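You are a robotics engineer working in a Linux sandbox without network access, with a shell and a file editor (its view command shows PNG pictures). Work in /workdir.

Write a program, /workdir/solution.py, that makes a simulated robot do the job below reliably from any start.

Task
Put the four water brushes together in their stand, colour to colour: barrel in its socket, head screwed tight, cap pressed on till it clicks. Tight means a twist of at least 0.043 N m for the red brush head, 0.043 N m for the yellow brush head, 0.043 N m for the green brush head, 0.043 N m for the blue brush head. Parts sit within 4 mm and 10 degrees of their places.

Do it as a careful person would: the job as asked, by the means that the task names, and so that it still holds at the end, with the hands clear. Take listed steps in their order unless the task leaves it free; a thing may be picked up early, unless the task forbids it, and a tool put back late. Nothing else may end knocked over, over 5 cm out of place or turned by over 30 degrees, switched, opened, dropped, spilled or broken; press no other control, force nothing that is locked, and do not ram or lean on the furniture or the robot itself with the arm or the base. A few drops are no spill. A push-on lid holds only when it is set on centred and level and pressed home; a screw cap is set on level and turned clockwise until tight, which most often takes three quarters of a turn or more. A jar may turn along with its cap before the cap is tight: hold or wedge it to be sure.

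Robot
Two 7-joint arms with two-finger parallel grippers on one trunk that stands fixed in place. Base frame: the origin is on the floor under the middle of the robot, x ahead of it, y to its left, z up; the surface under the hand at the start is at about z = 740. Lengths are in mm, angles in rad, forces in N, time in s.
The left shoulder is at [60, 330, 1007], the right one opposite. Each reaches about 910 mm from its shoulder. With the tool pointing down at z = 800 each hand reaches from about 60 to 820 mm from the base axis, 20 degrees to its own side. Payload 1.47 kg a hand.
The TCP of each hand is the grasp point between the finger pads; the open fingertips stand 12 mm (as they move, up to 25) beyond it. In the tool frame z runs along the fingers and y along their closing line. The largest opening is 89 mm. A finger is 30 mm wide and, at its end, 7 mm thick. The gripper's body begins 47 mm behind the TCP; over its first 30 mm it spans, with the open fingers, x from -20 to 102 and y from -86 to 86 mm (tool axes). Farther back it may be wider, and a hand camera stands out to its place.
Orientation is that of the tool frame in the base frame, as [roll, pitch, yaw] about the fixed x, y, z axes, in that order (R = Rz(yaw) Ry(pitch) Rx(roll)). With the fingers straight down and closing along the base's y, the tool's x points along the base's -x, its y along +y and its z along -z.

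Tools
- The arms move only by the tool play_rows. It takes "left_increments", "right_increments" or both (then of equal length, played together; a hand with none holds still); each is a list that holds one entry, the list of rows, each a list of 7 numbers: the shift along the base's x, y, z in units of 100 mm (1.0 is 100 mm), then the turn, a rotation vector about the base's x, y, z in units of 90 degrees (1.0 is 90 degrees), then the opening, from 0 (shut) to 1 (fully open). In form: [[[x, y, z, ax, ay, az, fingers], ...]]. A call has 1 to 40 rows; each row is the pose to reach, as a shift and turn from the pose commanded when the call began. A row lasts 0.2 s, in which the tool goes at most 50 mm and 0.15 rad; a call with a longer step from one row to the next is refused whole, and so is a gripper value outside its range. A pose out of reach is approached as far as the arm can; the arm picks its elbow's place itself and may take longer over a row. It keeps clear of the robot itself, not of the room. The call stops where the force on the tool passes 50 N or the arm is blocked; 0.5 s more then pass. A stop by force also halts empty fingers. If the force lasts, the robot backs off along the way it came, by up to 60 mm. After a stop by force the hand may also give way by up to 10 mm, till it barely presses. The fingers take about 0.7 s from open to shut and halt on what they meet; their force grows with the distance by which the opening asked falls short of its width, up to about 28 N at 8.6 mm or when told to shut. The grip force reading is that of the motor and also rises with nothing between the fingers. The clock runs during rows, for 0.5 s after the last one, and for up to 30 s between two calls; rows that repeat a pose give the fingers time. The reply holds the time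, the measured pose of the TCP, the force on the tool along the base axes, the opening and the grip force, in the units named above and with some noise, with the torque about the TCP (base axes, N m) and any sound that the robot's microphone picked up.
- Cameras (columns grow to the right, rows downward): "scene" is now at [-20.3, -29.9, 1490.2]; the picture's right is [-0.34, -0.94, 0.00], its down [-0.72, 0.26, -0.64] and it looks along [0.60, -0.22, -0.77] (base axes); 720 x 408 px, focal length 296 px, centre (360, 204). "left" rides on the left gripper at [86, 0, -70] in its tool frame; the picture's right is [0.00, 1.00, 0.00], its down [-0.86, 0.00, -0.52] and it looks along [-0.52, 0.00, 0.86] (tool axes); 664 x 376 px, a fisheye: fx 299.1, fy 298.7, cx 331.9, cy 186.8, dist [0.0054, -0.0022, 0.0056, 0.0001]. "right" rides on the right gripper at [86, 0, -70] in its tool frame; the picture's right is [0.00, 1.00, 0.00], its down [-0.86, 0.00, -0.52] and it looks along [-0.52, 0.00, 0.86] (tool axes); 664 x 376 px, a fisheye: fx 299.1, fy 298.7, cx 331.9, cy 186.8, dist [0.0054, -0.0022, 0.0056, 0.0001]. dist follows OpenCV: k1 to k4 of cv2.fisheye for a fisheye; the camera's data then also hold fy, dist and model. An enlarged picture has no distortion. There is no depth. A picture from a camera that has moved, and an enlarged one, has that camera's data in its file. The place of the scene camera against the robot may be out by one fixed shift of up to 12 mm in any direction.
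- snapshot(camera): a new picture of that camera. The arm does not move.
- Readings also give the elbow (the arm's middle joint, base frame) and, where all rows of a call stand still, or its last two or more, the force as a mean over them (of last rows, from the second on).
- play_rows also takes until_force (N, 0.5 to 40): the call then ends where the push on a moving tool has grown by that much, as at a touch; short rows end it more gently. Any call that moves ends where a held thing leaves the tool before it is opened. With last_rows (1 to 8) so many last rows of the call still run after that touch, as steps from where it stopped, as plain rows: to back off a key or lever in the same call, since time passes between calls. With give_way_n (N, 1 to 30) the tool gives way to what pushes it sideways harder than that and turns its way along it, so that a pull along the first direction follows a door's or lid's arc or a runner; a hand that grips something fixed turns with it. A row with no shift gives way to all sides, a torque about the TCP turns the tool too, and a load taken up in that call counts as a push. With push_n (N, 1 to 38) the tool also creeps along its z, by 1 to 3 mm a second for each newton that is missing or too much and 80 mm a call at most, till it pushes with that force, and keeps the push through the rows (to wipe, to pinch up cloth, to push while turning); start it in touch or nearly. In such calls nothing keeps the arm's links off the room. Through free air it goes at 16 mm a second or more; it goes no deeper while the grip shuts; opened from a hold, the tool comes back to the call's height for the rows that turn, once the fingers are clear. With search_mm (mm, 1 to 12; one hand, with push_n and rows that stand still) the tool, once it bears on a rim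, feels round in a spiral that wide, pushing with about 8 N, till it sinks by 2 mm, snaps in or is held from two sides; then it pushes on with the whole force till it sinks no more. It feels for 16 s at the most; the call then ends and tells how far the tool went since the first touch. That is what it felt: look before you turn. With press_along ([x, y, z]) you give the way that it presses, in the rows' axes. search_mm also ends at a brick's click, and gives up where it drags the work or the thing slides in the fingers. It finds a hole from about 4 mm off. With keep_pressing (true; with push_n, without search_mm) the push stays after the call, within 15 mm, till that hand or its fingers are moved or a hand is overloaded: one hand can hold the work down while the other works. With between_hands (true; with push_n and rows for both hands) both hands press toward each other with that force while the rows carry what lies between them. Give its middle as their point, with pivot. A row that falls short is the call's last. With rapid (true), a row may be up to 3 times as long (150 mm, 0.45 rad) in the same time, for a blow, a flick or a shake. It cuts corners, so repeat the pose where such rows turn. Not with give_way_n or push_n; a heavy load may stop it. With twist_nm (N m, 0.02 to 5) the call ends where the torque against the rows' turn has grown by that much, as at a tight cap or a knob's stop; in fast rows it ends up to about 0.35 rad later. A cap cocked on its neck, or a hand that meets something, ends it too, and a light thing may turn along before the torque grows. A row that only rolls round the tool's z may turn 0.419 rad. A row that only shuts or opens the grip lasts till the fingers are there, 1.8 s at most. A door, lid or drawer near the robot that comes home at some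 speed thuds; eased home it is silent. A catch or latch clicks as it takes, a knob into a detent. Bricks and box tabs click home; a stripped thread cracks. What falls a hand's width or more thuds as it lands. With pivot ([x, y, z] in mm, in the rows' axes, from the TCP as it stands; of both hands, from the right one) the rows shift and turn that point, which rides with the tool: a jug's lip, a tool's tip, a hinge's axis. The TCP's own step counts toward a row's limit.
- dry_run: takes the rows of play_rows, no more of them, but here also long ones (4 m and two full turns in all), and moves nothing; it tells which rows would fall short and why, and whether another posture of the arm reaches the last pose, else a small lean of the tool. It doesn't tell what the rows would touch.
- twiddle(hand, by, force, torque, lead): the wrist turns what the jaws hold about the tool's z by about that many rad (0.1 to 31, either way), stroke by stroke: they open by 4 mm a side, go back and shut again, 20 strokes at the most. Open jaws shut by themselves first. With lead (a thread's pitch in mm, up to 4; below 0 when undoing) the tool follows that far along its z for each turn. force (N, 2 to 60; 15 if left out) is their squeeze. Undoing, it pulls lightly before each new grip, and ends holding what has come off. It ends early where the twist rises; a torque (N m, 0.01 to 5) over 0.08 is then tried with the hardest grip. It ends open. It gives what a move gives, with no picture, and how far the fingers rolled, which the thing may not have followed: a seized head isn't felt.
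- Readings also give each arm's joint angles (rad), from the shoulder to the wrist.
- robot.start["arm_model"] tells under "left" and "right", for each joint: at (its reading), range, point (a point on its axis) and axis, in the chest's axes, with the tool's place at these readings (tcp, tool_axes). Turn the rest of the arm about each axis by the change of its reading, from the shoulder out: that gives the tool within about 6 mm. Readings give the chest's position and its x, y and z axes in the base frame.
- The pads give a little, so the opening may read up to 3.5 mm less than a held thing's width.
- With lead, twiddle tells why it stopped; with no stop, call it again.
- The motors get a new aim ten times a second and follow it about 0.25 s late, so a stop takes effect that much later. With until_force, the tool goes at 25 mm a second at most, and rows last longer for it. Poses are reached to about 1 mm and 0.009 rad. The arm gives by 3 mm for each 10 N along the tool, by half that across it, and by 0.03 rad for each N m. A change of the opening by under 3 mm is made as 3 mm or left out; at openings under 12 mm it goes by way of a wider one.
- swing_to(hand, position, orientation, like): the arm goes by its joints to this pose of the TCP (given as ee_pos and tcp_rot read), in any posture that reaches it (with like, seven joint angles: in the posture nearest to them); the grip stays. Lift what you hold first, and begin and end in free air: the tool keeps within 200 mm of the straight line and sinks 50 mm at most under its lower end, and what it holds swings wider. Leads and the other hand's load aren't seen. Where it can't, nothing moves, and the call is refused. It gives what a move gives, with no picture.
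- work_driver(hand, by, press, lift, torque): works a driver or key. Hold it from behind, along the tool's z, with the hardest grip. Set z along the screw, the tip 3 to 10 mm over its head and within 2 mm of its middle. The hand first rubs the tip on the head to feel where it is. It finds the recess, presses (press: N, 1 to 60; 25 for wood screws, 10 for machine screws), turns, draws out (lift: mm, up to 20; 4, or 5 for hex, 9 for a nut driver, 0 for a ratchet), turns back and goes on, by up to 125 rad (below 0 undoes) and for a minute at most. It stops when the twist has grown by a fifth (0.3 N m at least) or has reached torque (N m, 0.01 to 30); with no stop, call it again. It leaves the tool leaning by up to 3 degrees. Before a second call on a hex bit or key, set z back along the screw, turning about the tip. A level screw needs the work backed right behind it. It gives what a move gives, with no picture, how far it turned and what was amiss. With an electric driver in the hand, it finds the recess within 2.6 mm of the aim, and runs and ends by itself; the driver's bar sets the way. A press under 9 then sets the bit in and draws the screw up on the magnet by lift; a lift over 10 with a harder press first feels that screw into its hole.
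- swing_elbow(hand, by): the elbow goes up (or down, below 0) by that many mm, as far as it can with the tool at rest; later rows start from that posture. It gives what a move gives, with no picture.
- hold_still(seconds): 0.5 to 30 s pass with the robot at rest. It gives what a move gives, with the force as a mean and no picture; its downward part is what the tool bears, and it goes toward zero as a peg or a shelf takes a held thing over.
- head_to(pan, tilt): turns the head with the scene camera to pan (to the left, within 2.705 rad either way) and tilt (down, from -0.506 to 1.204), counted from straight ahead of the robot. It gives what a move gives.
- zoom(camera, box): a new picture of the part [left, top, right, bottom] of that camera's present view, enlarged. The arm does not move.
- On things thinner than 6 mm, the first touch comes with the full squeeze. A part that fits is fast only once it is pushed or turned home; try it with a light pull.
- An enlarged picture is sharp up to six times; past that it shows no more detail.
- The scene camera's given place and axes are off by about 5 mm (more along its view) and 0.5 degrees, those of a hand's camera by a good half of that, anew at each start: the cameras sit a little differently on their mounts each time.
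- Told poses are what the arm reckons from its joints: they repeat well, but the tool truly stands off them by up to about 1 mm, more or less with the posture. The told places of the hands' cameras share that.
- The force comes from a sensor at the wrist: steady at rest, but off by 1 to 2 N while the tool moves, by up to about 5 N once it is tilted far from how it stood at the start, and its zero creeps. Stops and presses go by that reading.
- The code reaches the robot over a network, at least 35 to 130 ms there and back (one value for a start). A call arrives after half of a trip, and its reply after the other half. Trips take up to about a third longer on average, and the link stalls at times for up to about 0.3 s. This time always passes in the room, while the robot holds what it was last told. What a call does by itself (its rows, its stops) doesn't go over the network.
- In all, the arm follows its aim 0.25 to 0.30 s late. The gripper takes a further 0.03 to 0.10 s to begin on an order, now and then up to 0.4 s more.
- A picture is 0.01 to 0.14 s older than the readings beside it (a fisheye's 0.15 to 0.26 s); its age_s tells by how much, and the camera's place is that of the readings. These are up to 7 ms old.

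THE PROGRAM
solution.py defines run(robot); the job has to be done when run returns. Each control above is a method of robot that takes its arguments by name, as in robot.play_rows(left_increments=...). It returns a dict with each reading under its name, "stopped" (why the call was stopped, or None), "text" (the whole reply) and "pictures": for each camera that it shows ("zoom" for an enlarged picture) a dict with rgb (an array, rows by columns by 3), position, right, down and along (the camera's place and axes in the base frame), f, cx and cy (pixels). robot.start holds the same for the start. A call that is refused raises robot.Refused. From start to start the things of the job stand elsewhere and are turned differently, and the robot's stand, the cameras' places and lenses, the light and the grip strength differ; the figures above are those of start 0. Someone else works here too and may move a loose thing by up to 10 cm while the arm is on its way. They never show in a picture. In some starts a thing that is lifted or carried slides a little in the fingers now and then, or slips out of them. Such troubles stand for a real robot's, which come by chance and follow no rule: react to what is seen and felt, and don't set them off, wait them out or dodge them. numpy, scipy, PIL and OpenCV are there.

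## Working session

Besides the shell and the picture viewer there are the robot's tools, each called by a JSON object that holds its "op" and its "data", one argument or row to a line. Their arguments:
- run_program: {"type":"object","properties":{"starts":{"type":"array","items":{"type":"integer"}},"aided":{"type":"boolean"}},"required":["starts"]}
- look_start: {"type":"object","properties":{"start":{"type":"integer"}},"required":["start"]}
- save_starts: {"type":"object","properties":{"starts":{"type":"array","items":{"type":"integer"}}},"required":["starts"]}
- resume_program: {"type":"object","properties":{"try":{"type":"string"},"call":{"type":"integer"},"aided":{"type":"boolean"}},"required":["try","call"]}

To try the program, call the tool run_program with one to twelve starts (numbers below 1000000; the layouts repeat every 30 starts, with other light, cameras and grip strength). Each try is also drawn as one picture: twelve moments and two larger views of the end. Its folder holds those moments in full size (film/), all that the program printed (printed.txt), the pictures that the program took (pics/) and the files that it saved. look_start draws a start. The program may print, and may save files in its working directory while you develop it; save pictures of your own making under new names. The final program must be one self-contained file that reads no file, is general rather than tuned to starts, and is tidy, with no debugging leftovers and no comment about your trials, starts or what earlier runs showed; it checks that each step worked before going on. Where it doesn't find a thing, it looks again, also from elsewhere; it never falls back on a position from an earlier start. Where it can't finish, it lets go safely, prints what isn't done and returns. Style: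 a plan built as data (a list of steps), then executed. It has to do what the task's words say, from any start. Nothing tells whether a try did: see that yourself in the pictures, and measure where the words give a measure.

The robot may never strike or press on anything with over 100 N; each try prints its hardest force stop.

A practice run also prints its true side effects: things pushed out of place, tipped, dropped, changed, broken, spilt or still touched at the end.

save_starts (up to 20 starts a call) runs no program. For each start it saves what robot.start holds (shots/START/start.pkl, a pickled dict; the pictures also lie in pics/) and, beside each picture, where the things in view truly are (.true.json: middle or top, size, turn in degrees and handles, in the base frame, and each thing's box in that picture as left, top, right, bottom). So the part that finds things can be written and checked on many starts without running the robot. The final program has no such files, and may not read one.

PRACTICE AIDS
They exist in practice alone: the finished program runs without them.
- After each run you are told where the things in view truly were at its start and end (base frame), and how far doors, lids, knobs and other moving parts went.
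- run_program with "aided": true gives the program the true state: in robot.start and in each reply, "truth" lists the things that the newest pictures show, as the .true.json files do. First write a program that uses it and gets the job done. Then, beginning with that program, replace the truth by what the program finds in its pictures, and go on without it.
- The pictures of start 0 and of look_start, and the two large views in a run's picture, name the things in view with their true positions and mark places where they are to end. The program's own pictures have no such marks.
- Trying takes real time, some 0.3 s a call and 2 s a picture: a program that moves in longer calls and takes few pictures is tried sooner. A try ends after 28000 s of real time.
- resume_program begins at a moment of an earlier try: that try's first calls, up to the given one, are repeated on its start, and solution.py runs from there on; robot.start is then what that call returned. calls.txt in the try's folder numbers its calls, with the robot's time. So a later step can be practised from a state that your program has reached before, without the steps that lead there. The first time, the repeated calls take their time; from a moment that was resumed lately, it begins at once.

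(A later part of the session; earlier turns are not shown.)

```bash
cd /workdir && cat src/e_arm.py src/f_plan.py
```

```text
# -------------------------------------------------------------------- motion

class Arm:
    """One arm with its gripper and camera; its moves are checked against the bench."""

    def __init__(self, robot, side, bench, gains):
        self.robot, self.side, self.bench, self.gains = robot, side, bench, gains
        self.other = None
        self.load, self.grip = None, None  # the part held, and its pose in the tool frame
        self.offset, self.calibrated = np.zeros(3), False  # how far the camera sits from its told place
        self.random = np.random.default_rng(0)
        self.read(robot.start)
        self.aim, self.opening = self.tool, self.width

    def read(self, reply):
        def reading(name):
            return np.array(reply[f"{self.side}_{name}"])
        self.q = reading("joint angles") * SIGNS[self.side]
        self.tool = pose(reading("ee_pos"), Rotation.from_euler("xyz", reading("tcp_rot")).as_matrix())
        self.width, self.force = min(float(reading("gripper_width")), FULL_OPENING), reading("contact_force")

    def call(self, control, **arguments):
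        reply = getattr(self.robot, control)(**arguments)
        self.read(reply)
        if self.load and (self.width < 7 or "left the tool" in (reply["stopped"] or "")):
            part, self.load, self.aim = self.load, None, self.tool
            raise Trouble(f"the {part} slipped out of the fingers")
        return reply

    # The camera

    def view(self, picture, past_hand):
        face, tip = self.width / 2, fingertip(self.width)
        screens = [block(self.tool, [0, side * (face + out), tip - back], half, 1.2) for side in (1, -1)
                   for out, back, half in ((5, 20, [15.5, 4.5, 20]), (26, 57, [18, 28, 25]))]
        screens += self.load.blocks(self.tool @ self.grip) if self.load and past_hand else []
        return View(picture, self.gains, self.offset, screens)

    def snapshot(self):
        return self.view(self.robot.snapshot(camera=self.side)["pictures"][self.side], True)

    def zoom(self, point, size, past_hand=True):
        """An enlarged picture that is `size` across at a point."""
        lens, camera = self.robot.start["pictures"][self.side], self.tool @ CAMERA
        local = (point - camera[:3, 3]) @ camera[:3, :3]
        middle = np.array([lens["cx"], lens["cy"]]) + lens["f"] * angle_between(local, UP) * unit(local[:2])
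        half = np.clip(lens["f"] * size / 2 / norm(local), 40, 186)
        middle = np.clip(middle, half, np.array(lens["rgb"].shape[1::-1]) - half)
        box = [int(edge) for edge in (*(middle - half), *(middle + half))]
        return self.view(self.robot.zoom(camera=self.side, box=box)["pictures"]["zoom"], past_hand)

    def look(self, poses, point, size):
        """Enlarged pictures of a point from each of some tool poses."""
        views = []
        for target in poses:
            self.move(target)
            views.append(self.zoom(point, size))
        return views

    def calibrate(self):
        """Learn the camera's true place from how it sees the open fingers."""
        if self.calibrated or self.width < 80:
            return
        view = self.zoom(apply(self.tool, 5 * UP), 135)
        view.screens = []
        found = fit(finger_pieces(self.width), self.tool, [view], (4, 4, 4, 0.002, 0.002, 0.002), doubt=0.01)
        if found.agreement > 0.3:
            self.offset = self.offset + (self.tool[:3, 3] - found.pose[:3, 3]) @ view.axes
            self.calibrated = found.agreement > 0.45

    # What is in the way

    def balls(self):
        hand = hand_balls(self.width)
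        return np.concatenate([hand, self.load.balls(self.grip)]) if self.load else hand

    def obstacles(self):
        return self.bench.blocks() + self.other.as_blocks(self.other.q)

    def as_blocks(self, q):
        middles, radii = arm_balls(self.side, q[None], np.array([(0, 0, -10, 65), (0, 0, -85, 125)]))
        return [Block(pose(middle), np.zeros(3), radius + 15) for middle, radius in zip(middles[0], radii)]

    def strain(self, q, blocks):
        """A cost for each posture: it rises near obstacles and joint limits, and is inf at them."""
        cost = np.full(len(q), np.inf)
        able = np.flatnonzero(joint_room(q) > 0.16)
        if len(able):
            room = clearance(*arm_balls(self.side, q[able]), blocks).min(1)
            tight = np.maximum(0, 0.55 - joint_room(q[able]))
            cost[able] = np.where(room > 0, np.maximum(0, 1 - room / 30) ** 2 * 4 + tight ** 2 * 20, np.inf)
        return cost

    def reach(self, poses, blocks, q=None):
        """Postures for the first pose from which the tool can go straight through the others, and their costs."""
        first = q = postures(self.side, poses[0]) if q is None else q
        cost = self.strain(q, blocks)
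        for target in poses[1:]:
            able = np.isfinite(cost)
            if not able.any():
                break
            first, before = first[able], q[able]
            q = follow(self.side, before, target)
            cost = np.maximum(cost[able], self.strain(q, blocks)) + np.nan_to_num(norm(q - before)) ** 2 / 2
        able = np.isfinite(cost)
        return first[able], cost[able]

    def route(self, goal, blocks, tries):
        """Postures joined by free joint lines from here to the goal, grown as two random trees; or None."""
        balls = self.balls()
        ends = clearance(*arm_balls(self.side, np.array([self.q, goal]), balls), blocks)
        needed = np.minimum(ends.min(0) - 2, 14)
        tcps = tool_pose(self.side, np.array([self.q, goal]))[:, :3, 3]
        low, high = ([230, -900, 0], [1000, 350, 1100]) if self.load else ([60, -900, 0], [1000, 600, 1400])
        low, high = np.minimum(low, tcps.min(0) - 20), np.maximum(high, tcps.max(0) + 20)

        def free(start, end):
            line = joint_line(start, end)
            tcp = tool_pose(self.side, line)[:, :3, 3]
            return np.all((low < tcp) & (tcp < high)) and all(
                np.all(clearance(*arm_balls(self.side, line[some], balls), blocks) > needed)
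                for some in (slice(None, None, 6), slice(None)))

        if free(self.q, goal):
            return [goal]
        trees = [[self.q]], [[goal]]
        for attempt in range(tries):
            spread = 0.25 + attempt / tries
            wish = self.q + (goal - self.q) * self.random.uniform(-0.1, 1.1) + self.random.normal(0, spread, 7)
            grown, facing = trees[attempt % 2], trees[1 - attempt % 2]
            branch = min(grown, key=lambda path: norm((path[-1] - wish) * LEVERS))
            wish = branch[-1] + (wish - branch[-1]) * min(1, 0.8 / norm(wish - branch[-1]))
            if joint_room(wish) < 0.16 or not free(branch[-1], wish):
                continue
            grown.append(branch + [wish])
            for partner in sorted(facing, key=lambda path: norm((path[-1] - wish) * LEVERS))[:2]:
                if free(wish, partner[-1]):
                    path = (grown[-1] + partner[::-1])[::-1 if attempt % 2 else 1]
                    short, at = [], 0
                    while at < len(path) - 1:
                        at = next(i for i in range(len(path) - 1, at, -1) if i == at + 1 or free(path[at], path[i]))
                        short.append(path[at])
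                    return short
        return None

    # Moves

    def swing(self, goal):
        """Go along the joint line to a posture, in pieces that the robot takes as they are."""
        for _ in range(12):
            line = joint_line(self.q, goal)
            tcp = tool_pose(self.side, line)[:, :3, 3]
            end = len(line) - 1
            while end > 1 and (np.abs(line[end] - self.q).max() > 1.9
                               or norm(tcp[:end + 1] - np.linspace(tcp[0], tcp[end], end + 1)).max() > 130
                               or tcp[:end + 1, 2].min() < min(tcp[0, 2], tcp[end, 2]) - 30):
                end = max(1, int(end * 0.7))
            target = tool_pose(self.side, line[end])
            reply = self.call("swing_to", hand=self.side, position=target[:3, 3].tolist(),
                              orientation=roll_pitch_yaw(target), like=(line[end] * SIGNS[self.side]).tolist())
            self.aim = self.tool if reply["stopped"] else target
            if reply["stopped"]:
                raise Trouble(f"the {self.side} arm was stopped on its way")
            if np.abs(self.q - line[end]).max() > 0.5:
                return False
            if end == len(line) - 1:
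                return True
        return False

    def travel(self, goals, costs=0.0):
        """Go to one of several postures, preferring near and easy ones."""
        blocks = self.obstacles()
        choice = []
        for q in goals[np.argsort(costs + norm((goals - self.q) * LEVERS) / 700)]:
            if len(choice) < 6 and all(norm(q - taken) > 0.45 for taken in choice):
                choice.append(q)
        for goal, tries in [(q, 0) for q in choice[:2]] + [(q, count) for count in (80, 500) for q in choice]:
            path = self.route(goal, blocks, tries)
            try:
                if path and all(self.swing(q) for q in path):
                    return
            except self.robot.Refused:
                continue
        raise Trouble(f"no free way for the {self.side} arm")

    def glide(self, target, step=20.0, rest=1, **options):
        """Move the tool in a straight line; returns the robot's reply."""
        shift, spin = target[:3, 3] - self.aim[:3, 3], turn_between(self.aim, target)
        count = int(np.clip(np.ceil(max(norm(shift) / step, norm(spin) / 0.12)), 1, 40 - rest))
        rows = [[*map(float, np.r_[shift / 100, spin / (np.pi / 2)] * min(1, row / count)),
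                 float(min(1, self.opening / FULL_OPENING))] for row in range(1, count + rest + 1)]
        reply = self.call("play_rows", **{f"{self.side}_increments": [rows]}, **options)
        if "out of reach" in reply["text"]:
            target = self.tool
        elif reply["stopped"]:
            share = np.clip((self.tool - self.aim)[:3, 3] @ shift / (shift @ shift + 1e-6), 0, 1)
            target = pose(self.aim[:3, 3] + shift * share, turn(spin * share) @ self.aim[:3, :3])
        self.aim = target
        return reply

    def move(self, target, within=2.5, point=(0, 0, 0)):
        """Glide through free air, and take out what the readings show to be left over at a point of the tool."""
        for _ in range(3):
            stopped = self.glide(target)["stopped"]
            error = apply(target, point) - apply(self.tool, point)
            if stopped or norm(error) < within:
                break
            self.aim = shifted(target, -error)
        else:
            self.aim = target
        if stopped or norm(error) > 5:
            raise Trouble(f"the {self.side} hand did not get where it was sent")

    def feel_to(self, target, force=4.0, step=4.0):
        """Move gently and stop at a touch; tells whether the way was free."""
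        return not self.glide(target, step, until_force=force)["stopped"]

    def approach(self, poses):
        """Get to the first pose, in a posture from which the tool can glide on through the others."""
        blocks = self.obstacles()
        near = norm(poses[0][:3, 3] - self.tool[:3, 3]) < 160 and norm(turn_between(self.tool, poses[0])) < 0.8
        goals, costs = self.reach(poses, blocks)
        if (near and room_along([self.tool, poses[0]], self.balls(), blocks) > 5
                and np.any(self.reach([self.tool, *poses], blocks, self.q[None])[1] < costs.min(initial=9) + 1.5)):
            self.move(poses[0])
        else:
            self.travel(goals, costs)

    def set_opening(self, opening):
        self.opening = opening
        self.glide(self.aim, rest=2)

    def park(self):
        if norm(self.tool[:3, 3] - tool_pose(self.side, REST)[:3, 3]) > 30:
            self.travel(np.array([[*REST[:6], roll] for roll in (-1.5, 0, 1.5)]))


# ------------------------------------------------------------------ planning

Hold = namedtuple("Hold", "cost way tool grip opening margin")  # `way` is the same for holds with like tool axes
Pick = namedtuple("Pick", "cost arm hold looks above")
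Mounting = namedtuple("Mounting", "cost angle entry looks above tool away back side")
PAD_CORNER = 3.4  # radius


def pad_hold(part, lean, along, depth):
    """The tool's pose in the part's frame with a corner of the pads just past its axis; the stretch that they cover."""
    sine, cosine, past = np.sin(lean), np.cos(lean), depth - PAD_CORNER
    axes = frame(Y * cosine - UP * sine, -Y * sine - UP * cosine)
    tool = pose(along * UP + past * Y - axes @ [PAD_CORNER - 15, 0, fingertip(part.width) - PAD_CORNER], axes)
    low = along - min((PAD_CORNER + past * cosine) / (sine + 1e-6), PAD_CORNER + (30 - 2 * PAD_CORNER) * cosine)
    high = along + (PAD_CORNER + past * sine) / cosine
    return tool, max(low, 2), min(high, part.length - 2)


def holds(part, place, for_mounting):
    """Ways to take a part that lies at a place.  Those for mounting leave its base free and in the camera's view."""
    place = lying(place)
    rolls = range(-180, 180, 30) if abs(place[2, 2]) > 0.8 else [0] if part.kind == "barrel" else [0, 14, -14]
    if for_mounting:
        ends, skews, leans, alongs = [np.eye(4)], [0], part.leans, part.handle
    else:
        ends, skews, leans = [np.eye(4), pose(UP * part.length, about(1, np.pi))], [0, 25, -25, 45, -45], (25, 0, 45)
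        alongs = part.length * np.array([0.6, 0.8, 0.35, 1.0, 0.15]) + 2
    for (i, lean), (j, along), depth in itertools.product(enumerate(leans), enumerate(alongs), (6, 4.5, 3)):
        hold, low, high = pad_hold(part, np.radians(lean), along, depth)
        if high - low < 6:
            continue
        for (k, end), roll, skew in itertools.product(enumerate(ends), rolls, skews):
            slant, middle = np.radians(skew), UP * (low + high) / 2
            tool = spun(place, np.radians(roll)) @ end @ pose(middle, about(1, slant)) @ pose(-middle) @ hold
            if tool[2, 2] > -0.4:
                continue
            across = part.width / np.cos(slant) + 26 * abs(np.tan(slant))
            cost = 0.3 * (i + j) + 0.4 * (6 - depth) + 4 * abs(tool[2, 1]) + abs(skew) / 12 + 0.3 * k
            for margin, risk in (4.5, 0), (2, 1.5), (0.7, 4):
                yield Hold(cost + risk, (lean, k, roll, skew, j * for_mounting), tool, inv(end @ hold),
                           across + 3 + 2 * margin, margin)


def aimed(tool, point):
    """The tool pitched about its TCP so that the camera looks at a point."""
    for _ in range(3):
        way = apply(inv(tool), point) - CAMERA[:3, 3]
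        tool = tool @ pose(axes=about(1, np.arctan2(way[0], way[2]) - np.arctan2(*CAMERA[[0, 2], 2])))
    return tool


class Planner:
    """Chooses arms, holds and approaches that fit the bench."""

    def __init__(self, bench, arms):
        self.bench, self.arms = bench, arms
        self.random = np.random.default_rng(1)
        self.whim = 0.0  # spread of the chance costs that make a later attempt differ from a failed one

    def reach_cost(self, arm, poses, blocks):
        return arm.reach(poses, blocks + arm.other.as_blocks(REST))[1].min(initial=np.inf)

    def pick(self, part, for_mounting, place=None, extra=(), earlier=None):
        """The best way to take a part, or None; rather one like the `earlier` choice."""
        place = part.pose if place is None else place
        around = [*self.bench.blocks(part), *extra]
        middle = apply(place, UP * part.length / 2)
        near = [one for one in around if distance(middle, [one], 260) < 260]

        def prior(hold):
            turning = 3 * norm(turn_between(earlier.hold.tool, hold.tool)) if earlier else 0
            return hold._replace(cost=hold.cost + turning + self.whim * self.random.random())

        best, tried = None, set()
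        for hold in sorted(map(prior, holds(part, place, for_mounting)), key=lambda hold: hold.cost):
            if len(tried) > 40 or best and best.cost < hold.cost + 0.1 * len(tried):
                break
            if hold.way in tried or not self.hand_fits(hold, near + part.blocks(place), near):
                continue
            tried.add(hold.way)
            above = shifted(hold.tool, 70 * UP)
            views = list(self.looks(hold, middle, above, near + part.blocks(place)))
            for arm, (cost, looks) in itertools.product(self.arms, views):
                cost += hold.cost + self.reach_cost(arm, [*looks, above, hold.tool], around)
                cost += 2 * bool(earlier and earlier.arm is not arm)
                if for_mounting and cost < (best.cost if best else np.inf):
                    mounting = self.mounting(arm, part, hold.grip, enough=0.5)
                    cost += mounting.cost if mounting else np.inf
                if cost < (best.cost if best else np.inf):
                    best = Pick(cost, arm, hold, looks, above)
        return best

    @staticmethod
    def hand_fits(hold, with_part, without_part):
        """Whether the open hand can come down to a hold and shut there, also if things are a little off."""
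        hand = hand_balls(hold.opening)
        if room_along([hold.tool], hand, with_part) < 0.2:
            return False
        ring = [shifted(hold.tool, hold.margin * heading(angle)) for angle in np.arange(6) * np.pi / 3]
        shut = hand_balls(hold.opening - 3 - 2 * hold.margin)
        return (room_along([*ring, hold.tool, shifted(hold.tool, 70 * UP)], hand, with_part) > 0.2
                and room_along([hold.tool], shut, without_part) > 0.2)

    @staticmethod
    def looks(hold, middle, above, blocks):
        """Pairs of poses from which to see a part, with their costs: best with the hand turned as it is to take it."""
        lean, hand = np.arctan2(hold.tool[2, 0], -hold.tool[2, 2]), hand_balls(hold.opening)
        for pitch in (0, 0.25 - lean) if lean > 0.35 else (0,):
            over, slant = pose(middle, hold.tool[:3, :3] @ about(1, pitch)), np.clip(lean + pitch, 0.25, 0.5)
            for away, sides in itertools.product((200, 255), ((40, -40), (70, 5), (-70, -5))):
                pair = [over @ pose([away * np.sin(slant), side, -away * np.cos(slant)] - CAMERA[:3, 3]) for side in sides]
                if room_along(pair, hand, blocks) > 10 and room_along([pair[1], above], hand, blocks) > 1:
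                    yield abs(pitch), pair
                    break

    def mounting(self, arm, part, grip, enough=0.0, angles=None):
        """The best way to bring a held part onto its seat, or None."""
        bench, under = self.bench, self.bench.under(part)
        seat, blocks = bench.seat(part), bench.blocks(part)
        if angles is None:
            angles = np.radians(np.arange(0, 360, 15 if under else 180))
            outward = unit(seat[:3, 3] - SHOULDER[arm.side])
            angles = sorted(angles, key=lambda angle: -spun(seat, angle)[:3, 1] @ outward)
        hand, mouth = hand_balls(part.width + 9), apply(seat, UP * (part.mouth - part.seat))
        loaded = np.concatenate([hand, part.balls(grip)])
        best = None
        for angle in angles:
            tool = shifted(spun(seat, angle), UP * (part.rest - part.seat)) @ inv(grip)
            back, side = -spun(seat, angle)[:3, 1], spun(seat, angle)[:3, 0]
            above = shifted(tool, UP * (part.mouth - part.rest + 8))
            sighting = shifted(above, 30 * back + 4 * UP if under else 60 * back + 35 * UP)
            looks = [shifted(sighting, 26 * side), shifted(sighting, -26 * side)]
            entry = aimed(shifted(above, 60 * back + 85 * UP), mouth - 25 * UP * bool(under))
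            away = shifted(tool, 38 * back + 8 * UP)
            room = min(room_along([above, tool, away, entry], hand, blocks) + 2,
                       room_along([entry, *looks, above], loaded, blocks))
            if room < 2.5:
                continue
            cost = self.reach_cost(arm, [entry, *looks, above, tool, away], blocks) + self.whim * self.random.random()
            cost += max(0, 1 - (room_along([entry, *looks, above, tool], hand[hand[:, 3] > 10], blocks)) / 20) * 3
            if cost < (best.cost if best else np.inf):
                best = Mounting(cost, angle, entry, looks, above, tool, away, back, side)
            if best and best.cost <= enough:
                break
        return best

    def resting_place(self, arm, part, grip, opening):
        """A pose on bare table where the arm can lay the part down, if possible one from which it can be mounted."""
        bench = self.bench
        blocks = bench.blocks(part)
        spots = bench.bare[distance(bench.bare + 8 * UP, [one for one in blocks if one is not bench.table], 99) > 55]
        costs = norm(spots - [430, -60, TABLE]) + self.random.uniform(0, 100 * self.whim + 1e-3, len(spots))
        costs += 4 * (130 - distance(spots, bench.stand_blocks(), 130))
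        hand, possible = hand_balls(opening), []
        while len(possible) < 5 and np.any(np.isfinite(costs)):
            spot = spots[np.argmin(costs)]
            costs[norm(spots - spot) < 70] = np.inf
            for angle in np.radians([180, 135, 225, 90, 270, 45, 315, 0]):
                place = lying(pose(spot + UP * part.width / 2, frame(heading(angle), UP))) @ pose(-UP * part.length / 2)
                place = bench.settled(part, place)
                path = [shifted(place @ inv(grip), UP * height) for height in (80, 3)]
                if room_along(path, hand, blocks) > 0 and self.reach_cost(arm, path, blocks) < 2:
                    possible.append(place)
                    if self.pick(part, True, place):
                        return place
                    if len(possible) % 2 == 0:
                        break
        return possible[0] if possible else None

    def overhead(self, point, opening, roll, without):
        """An arm and its poses, high and low, to work straight down on a point and roll there; or None."""
        blocks, hand = self.bench.blocks(*without), hand_balls(opening)
        options = []
        for angle in np.radians(np.arange(0, 360, 20)):
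            low = pose(point, frame(-UP, heading(angle)))
            path = [pose([*point[:2], TABLE + 235], low[:3, :3]), low]
            path += [spun(low, share * roll) for share in ((0.25, 0.5, 0.75, 1) if roll else ())]
            if room_along(path, hand, blocks) > 1:
                options += [(self.reach_cost(arm, path, blocks) + (norm(arm.tool[:2, 3] - point[:2]) > 200)
                             + 0.2 * norm(turn_between(arm.tool, low)) + self.whim * self.random.random(), arm, path)
                            for arm in self.arms]
        cost, arm, path = min(options, key=lambda option: option[0], default=(np.inf, None, None))
        return (arm, path) if np.isfinite(cost) else None
```

```bash
cd /workdir && cat src/a_math.py src/b_view.py
```

```text
"""Assemble four water brushes in their stand: barrels, then heads, then caps.

The hand cameras find the parts by colour and measure them by their outlines.
Every grasp, placing and arm path is checked against a model of the table built
from the same pictures.  Lengths are in mm, angles in rad, forces in N.
"""
import itertools
from collections import namedtuple

import cv2
import numpy as np
from numpy.linalg import inv
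from scipy.spatial.transform import Rotation

X, Y, UP = np.eye(3)
TABLE = 740.0
COLOURS = ("red", "yellow", "green", "blue")


class Trouble(Exception):
    """A step did not work out; it may be tried again."""


# ------------------------------------------------------------------ geometry

def norm(v):
    return np.linalg.norm(v, axis=-1)


def unit(v):
    return v / (norm(v)[..., None] + 1e-12)


def heading(angle):
    return np.array([np.cos(angle), np.sin(angle), 0.0])


def pose(place=(0, 0, 0), axes=np.eye(3)):
    matrix = np.eye(4)
    matrix[:3, :3], matrix[:3, 3] = axes, place
    return matrix


def frame(z, x):
    """Right-handed axes with the given z, and x as near as it can be to the given x."""
    z = unit(np.asarray(z, float))
    y = np.cross(z, x)
    y = unit(y if norm(y) > 1e-6 else np.cross(z, np.roll(x, 1)))
    return np.column_stack([np.cross(y, z), y, z])


def shifted(matrix, by):
    return pose(by) @ matrix


def apply(matrix, points):
    """Points of a frame (or of each in a stack of frames) in the frame around it."""
    points = np.asarray(points, float)
    place = matrix[..., :3, 3] if points.ndim == 1 else matrix[..., None, :3, 3]
    return points @ np.swapaxes(matrix[..., :3, :3], -1, -2) + place


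def turn(vector):
    return Rotation.from_rotvec(vector).as_matrix()


def turn_between(start, end):
    return Rotation.from_matrix(end[..., :3, :3] @ np.swapaxes(start[..., :3, :3], -1, -2)).as_rotvec()


def sweep(poses):
    """Poses close together along the straight ways between the given ones."""
    steps = [poses[0]]
    for start, end in zip(poses, poses[1:]):
        shift, spin = end[:3, 3] - start[:3, 3], turn_between(start, end)
        shares = np.linspace(0, 1, 2 + int(max(norm(shift) / 6, norm(spin) / 0.06)))[1:]
        steps += [pose(start[:3, 3] + shift * share, turn(spin * share) @ start[:3, :3]) for share in shares]
    return np.array(steps)


def spun(matrix, angle):
    return matrix @ pose(axes=about(2, angle))


def angle_between(a, b):
    return np.arccos(np.clip(np.sum(unit(a) * unit(b), axis=-1), -1, 1))


def about(axis, angle):
    """Rotation matrices about the x, y or z axis (0, 1, 2) for an array of angles."""
    i, j = (axis + 1) % 3, (axis + 2) % 3
    matrix = np.zeros(np.shape(angle) + (3, 3))
    matrix[..., axis, axis] = 1
    matrix[..., i, i] = matrix[..., j, j] = np.cos(angle)
    matrix[..., j, i] = np.sin(angle)
    matrix[..., i, j] = -np.sin(angle)
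    return matrix


def roll_pitch_yaw(matrix):
    yaw = np.arctan2(matrix[1, 0], matrix[0, 0])
    rest = about(2, -yaw) @ matrix[:3, :3]
    return [float(np.arctan2(-rest[1, 2], rest[1, 1])), float(np.arctan2(-rest[2, 0], rest[0, 0])), float(yaw)]


Block = namedtuple("Block", "pose half radius")  # a box, grown all round by a radius


def block(within, middle, half, radius=0.0):
    return Block(within @ pose(middle), np.array(half, float), radius)


def distance(points, blocks, far=45.0):
    """How far each point is from the nearest block (below 0 inside), up to `far`."""
    flat = points.reshape(-1, 3)
    nearest = np.full(len(flat), far)
    low, high = flat.min(0), flat.max(0)
    for matrix, half, radius in blocks:
        middle, extent = matrix[:3, 3], np.abs(matrix[:3, :3]) @ half + radius + far
        if np.any(middle - extent > high) or np.any(middle + extent < low):
            continue
        near = np.flatnonzero(np.abs(flat[:, 2] - middle[2]) < extent[2])
        for axis in (1, 0):
            near = near[np.abs(flat[near, axis] - middle[axis]) < extent[axis]]
        beyond = np.abs((flat[near] - middle) @ matrix[:3, :3]) - half
        gap = norm(np.maximum(beyond, 0)) + np.minimum(beyond.max(1), 0) - radius
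        nearest[near] = np.minimum(nearest[near], gap)
    return nearest.reshape(points.shape[:-1])


def hidden(points, eye, blocks):
    """Which points lie in a block or behind it."""
    covered = np.zeros(points.shape[:-1], bool)
    for matrix, half, radius in blocks:
        start, way = (eye - matrix[:3, 3]) @ matrix[:3, :3], (points - eye) @ matrix[:3, :3] + 1e-9
        enter, leave = 0.0, 1.0
        for axis in range(3):
            middle, spread = -start[axis] / way[..., axis], (half[axis] + radius) / np.abs(way[..., axis])
            enter, leave = np.maximum(enter, middle - spread), np.minimum(leave, middle + spread)
        covered |= enter < leave
    return covered


def clearance(middles, radii, blocks):
    """Room round each ball, up to 40 mm; the balls run along the last axis but one."""
    room = np.empty(middles.shape[:-1])
    for group in (radii < 16, radii >= 16):
        if group.any():
            room[..., group] = distance(middles[..., group, :], blocks, radii[group].max() + 40) - radii[group]
    return np.minimum(room, 40)


def room_along(poses, balls, blocks):
    """The least room round balls (x, y, z, radius) that ride on a frame through some poses."""
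    return clearance(apply(sweep(poses), balls[:, :3]), balls[:, 3], blocks).min()


# ---------------------------------------------------------------- kinematics

SHOULDER = {"left": np.array([60.0, 330.0, 1007.0]), "right": np.array([60.0, -330.0, 1007.0])}
SIGNS = {"left": np.array([-1.0, 1, -1, 1, -1, 1, -1]), "right": np.ones(7)}
LOW = np.array([-3.054, -2.024, -3.054, 0.42, -3.054, -1.658, -3.054])
HIGH = np.array([3.054, 2.059, 3.054, 3.159, 3.054, 3.106, 3.054])
REST = np.array([-0.25, -0.85, 0.25, 2.3, 0.0, 1.5, 0.0])
LEVERS = np.array([600, 600, 400, 500, 280, 280, 110])
UPPER_ARM, FOREARM, WRIST = np.array([[52.5, 0, 293], [-77.5, 0, 342.5], [-76, 0, 247]])
FULL_OPENING = 88.8
CAMERA = pose([86, 0, -70], frame([-0.517, 0, 0.856], Y))

# Balls (x, y, z, radius) that cover links 2 to 6 of the right arm; the left is its mirror image.
LINK_BALLS = [np.array(balls, float) for balls in (
    [(0, 80, 0, 58), (0, 75, 65, 52), (0, 25, 130, 50), (0, 0, 190, 50)],
    [(-45, 0, -50, 50), (-45, 35, -30, 45), (0, 0, 0, 54), (0, -50, 0, 50)],
    [(0, -95, 0, 48), (-40, -100, 35, 40), (-77, -90, 75, 44), (-77, -45, 75, 46), (-77, 10, 55, 48),
     (-77, 0, 135, 46), (-77, 0, 185, 46)],
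    [(0, -15, -120, 40), (0, -60, -65, 32), (0, -62, 0, 42)],
    [(0, -5, 0, 46), (0, 25, 0, 44), (-76, 0, -10, 46), (-76, 0, 45, 44), (-76, 0, 95, 44)])]
LINK_RADII = np.concatenate(LINK_BALLS)[:, 3] + 10


def fingertip(opening):
    """How far the fingertips stand beyond the TCP."""
    return np.sqrt(55 ** 2 - (opening / 2 - 8.9) ** 2) - 30


def hand_balls(opening):
    """Balls that cover the gripper and its camera, in the tool frame, with a little to spare."""
    tip, face = fingertip(opening), opening / 2
    side = [(x, face + 3.5, tip - 3.5, 4.2) for x in np.linspace(-12.5, 12.5, 6)]
    side += [(x, face + 3.5, tip - back, 4.2) for x in (-12.5, 12.5) for back in (9, 15, 22, 30, 38)]
    side += [(x, face + 8.5, tip - back, 6.5) for x in (-3.5, 3.5) for back in (15, 24, 33)]
    knuckle = np.linspace([face + 11.5, tip - 46], [face * 0.75 + 49, tip - 77], 5)
    side += [(x, y, z, 10.5) for x in (-6, 6) for y, z in knuckle]
    side += [(x, y, -62, 18) for x in (-8, 16) for y in (14, 41)] + [(4, 30, -88, 31), (0, 14, -130, 44)]
    middle = [(-44, 0, -96, 23), (-44, 0, -114, 23), (94, 0, -86, 30), (93, 0, -72, 17), (58, 0, -105, 20)]
    return np.concatenate([side, np.array(side) * [1, -1, 1, 1], middle])


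def links(side, q):
    """Axes and origins of links 2 to 6, and the tool's pose, for a stack of postures."""
    upper = about(2, q[:, 0]) @ about(1, q[:, 1])
    rolled = upper @ about(2, q[:, 2])
    fore = rolled @ about(1, q[:, 3])
    twisted = fore @ about(2, q[:, 4])
    hand = twisted @ about(1, q[:, 5])
    shoulder = np.tile(SHOULDER[side], (len(q), 1))
    elbow = shoulder + rolled @ UPPER_ARM
    wrist = elbow + fore @ FOREARM
    tool = np.tile(np.eye(4), (len(q), 1, 1))
    tool[:, :3, :3], tool[:, :3, 3] = hand @ about(2, q[:, 6] + np.pi), wrist + hand @ WRIST
    return (upper, rolled, fore, twisted, hand), (shoulder, elbow, elbow, wrist, wrist), tool


def tool_pose(side, q):
    return links(side, np.atleast_2d(q))[2].reshape(q.shape[:-1] + (4, 4))


def arm_balls(side, q, in_hand=np.zeros((0, 4))):
    """Middles and radii of the balls on the links, then of those given in the tool frame."""
    axes, origins, tool = links(side, q)
    mirror = [1, SIGNS[side][0], 1]
    middles = [(balls[:, :3] * mirror) @ np.swapaxes(link, 1, 2) + origin[:, None]
               for balls, link, origin in zip(LINK_BALLS, axes, origins)]
    return np.concatenate(middles + [apply(tool, in_hand[:, :3])], 1), np.r_[LINK_RADII, in_hand[:, 3]]


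def postures(side, target, count=90):
    """Postures that reach a tool pose, in closed form, for many angles of the last joint."""
    last = np.linspace(-2.8, 2.8, count)
    hand = target[:3, :3] @ about(2, -last - np.pi)
    to_wrist = target[:3, 3] - hand @ WRIST - SHOULDER[side]
    way, wrist_axis = unit(to_wrist), hand[:, :, 1]
    a, b = norm(UPPER_ARM), norm(FOREARM)
    found = []
    with np.errstate(invalid="ignore", divide="ignore"):
        bend = np.arccos((norm(to_wrist) ** 2 - a * a - b * b) / (2 * a * b)) + angle_between(UPPER_ARM, FOREARM)
        in_arm = UPPER_ARM + about(1, bend) @ FOREARM
        slant = np.arctan2(in_arm[:, 0], in_arm[:, 2])
        along = np.sum(way * wrist_axis, 1)
        across = wrist_axis - along[:, None] * way
        swivel = np.arccos(-along / norm(across) / np.tan(bend - slant))[:, None]
        for branch, flip in itertools.product((1, -1), repeat=2):
            out = np.cos(swivel) * unit(across) + branch * np.sin(swivel) * np.cross(way, unit(across))
            y = np.cross(way, out)
            z = np.cos(slant)[:, None] * way - np.sin(slant)[:, None] * out
            x = np.cross(y, z)
            fore = np.stack([x, y, z], -1) @ about(1, bend)
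            local = np.swapaxes(fore, 1, 2) @ hand
            twist = np.arctan2(-local[:, 0, 1], local[:, 1, 1])
            nod = np.arctan2(-local[:, 2, 0], local[:, 2, 2])
            found.append(np.column_stack([np.arctan2(flip * z[:, 1], flip * z[:, 0]), flip * np.arccos(z[:, 2]),
                                          np.arctan2(flip * y[:, 2], -flip * x[:, 2]), bend, twist, nod, last]))
    found = np.concatenate(found)
    return found[joint_room(found) > 0.16]


def joint_room(q):
    return np.minimum(q - LOW, HIGH - q).min(-1)


def follow(side, q, target):
    """Where postures end when the tool goes straight to a near pose with least joint motion (nan if it can't)."""
    for _ in range(6):
        (upper, rolled, fore, twisted, hand), (shoulder, elbow, _, wrist, _), tool = links(side, np.nan_to_num(q))
        tcp = tool[:, :3, 3]
        axes = np.stack([np.tile(UP, (len(q), 1)), upper[..., 1], upper[..., 2], rolled[..., 1], fore[..., 2],
                         twisted[..., 1], hand[..., 2]], 1)
        arms = tcp[:, None] - np.stack([shoulder] * 3 + [elbow, wrist, wrist, tcp], 1)
        rates = np.concatenate([np.cross(axes, arms) / 300, axes], 2)
        error = np.column_stack([(target[:3, 3] - tcp) / 300, turn_between(tool, target)])
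        step = (rates @ np.linalg.solve(np.swapaxes(rates, 1, 2) @ rates + 1e-4 * np.eye(6), error[..., None]))[..., 0]
        q = q + step / np.maximum(1, np.abs(step).max(1, keepdims=True) / 0.3)
    return np.where(norm(error)[:, None] < 0.004, q, np.nan)


def joint_line(start, end):
    return np.linspace(start, end, 2 + int(norm((end - start) * LEVERS) / 12))


# ------------------------------------------------------------------ pictures

WOOD = np.array([200.0, 173.0, 137.0])  # the table's colour after balancing


def ramp(value, low, high):
    return np.clip((value - low) / (high - low), 0, 1)


def tints(rgb):
    """How much warmer (redder) and paler (bluer) than the table balanced colours are."""
    red, green, blue = np.moveaxis(rgb / WOOD + 0.02, -1, 0)
    return np.log(red / green), np.log(blue / green)


def likeness(rgb, look):
    """How much balanced colours look like a part's colour or a kind of surface, from 0 to 1."""
    red, green, blue = np.moveaxis(rgb, -1, 0) + 8
    if look == "red":
        return ramp(1 - (green + 1.5 * np.abs(green - blue)) / red, 0.1, 0.36)
    if look == "yellow":
        return ramp(1 - blue / green, 0.3, 0.55) * ramp(green / red, 0.62, 0.72) * ramp(green / red, 1.2, 1.05)
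    if look == "green":
        return ramp(1 - np.maximum(red, blue) / green, 0.03, 0.3)
    if look == "blue":
        return ramp(1 - np.maximum(red, green) / blue, 0.12, 0.45)
    if look == "dark":
        return ramp(rgb.max(-1), 115, 60)
    warm, pale = tints(rgb)
    if look == "white":
        return ramp(pale, 0.04, 0.16) * ramp(pale, 0.5, 0.38) * ramp(np.abs(warm + 0.1), 0.2, 0.12) * ramp(red, 50, 70)
    if look == "board":
        return ramp(warm, 0.05, 0.13) * ramp(warm, 0.5, 0.4) * ramp(np.abs(pale + 0.08), 0.3, 0.2) * ramp(red, 45, 60)
    return ramp(np.abs(warm), 0.1, 0.06) * ramp(pale, 0.09, 0.05) * ramp(pale, -0.2, -0.14) * ramp(red, 55, 75)


class View:
    """A picture with its camera's place and lens."""

    def __init__(self, picture, gains=1.0, offset=(0, 0, 0), screens=()):
        self.rgb, self.gains = cv2.GaussianBlur(picture["rgb"], (0, 0), 0.6), gains
        self.screens = list(screens)  # blocks that stand in the view
        self.axes = frame(picture["along"], picture["right"])
        self.eye = picture["position"] + self.axes @ offset
        self.focal = np.array([picture["f"], picture.get("fy", picture["f"])])
        self.centre = np.array([picture["cx"], picture["cy"]]) - 0.5
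        self.bend = picture["dist"] if picture.get("model") == "fisheye" else None

    def pixels(self, points):
        """Columns and rows of points; far outside the picture for those that the lens can't see."""
        local = (points - self.eye) @ self.axes
        aside, ahead = np.hypot(local[..., 0], local[..., 1]) + 1e-9, local[..., 2]
        angle = np.arctan2(aside, ahead)
        if self.bend is None:
            radius = aside / np.maximum(ahead, 1e-3)
        else:
            radius = angle * np.polyval([*self.bend[::-1], 1], angle ** 2)
        return np.where(angle[..., None] < 1.05, self.centre + self.focal * local[..., :2] * (radius / aside)[..., None], -1e3)

    def shows(self, points, screens=()):
        pixels = self.pixels(points)
        inside = np.all((pixels > 2) & (pixels < np.array(self.rgb.shape[1::-1]) - 3), -1)
        inside[inside] = ~hidden(points[inside], self.eye, [*self.screens, *screens])
        return inside

    def colours(self, points):
        """Balanced colours seen at points (at least a row of them); black outside the picture."""
        pixels = self.pixels(points).astype(np.float32)
        seen = cv2.remap(self.rgb, pixels.reshape(-1, *pixels.shape[-2:]), None, cv2.INTER_LINEAR)
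        return (seen * np.float32(self.gains)).reshape(points.shape)

    def grain(self, point):
        """The size of a pixel at a point."""
        return norm(point - self.eye) / self.focal[0]


def grid(xs, ys, z):
    return np.stack(np.meshgrid(xs, ys, [z], indexing="ij"), -1)[:, :, 0].astype(float)


def colour_gains(view):
    """Gains that give the bare table its standard colour; most of what lies before the robot is table."""
    points = grid(np.arange(280, 680, 5), np.arange(-470, 120, 5), TABLE)
    seen = view.colours(points)[view.shows(points)]
    seen = seen[seen.max(1) > 0.6 * np.median(seen.max(1))] + 1
    ratios = np.log(seen / seen[:, 1:2])
    usual = np.median(ratios, 0)
    for width in (0.15, 0.08, 0.05):
        like = norm(ratios - usual) < width
        usual = np.median(ratios[like], 0)
    return WOOD / np.exp(usual) / np.percentile(seen[like, 1], 65)


def side_wall(view):
    """Where the table ends on the robot's right: the wall there is paler than the wood."""
    ys = np.arange(-380.0, -780.0, -1.0)
    colours = view.colours(grid(np.arange(300, 700, 3), ys, TABLE))
    pale = np.ma.median(np.ma.masked_where(colours.max(-1) < 50, tints(colours)[1]), 0).filled(0)
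    steps = np.convolve(pale, np.r_[np.ones(30), -np.ones(30)] / 30, "valid")
    return ys[np.argmax(steps) + 30] if steps.max() > 0.04 else ys[-1]
```

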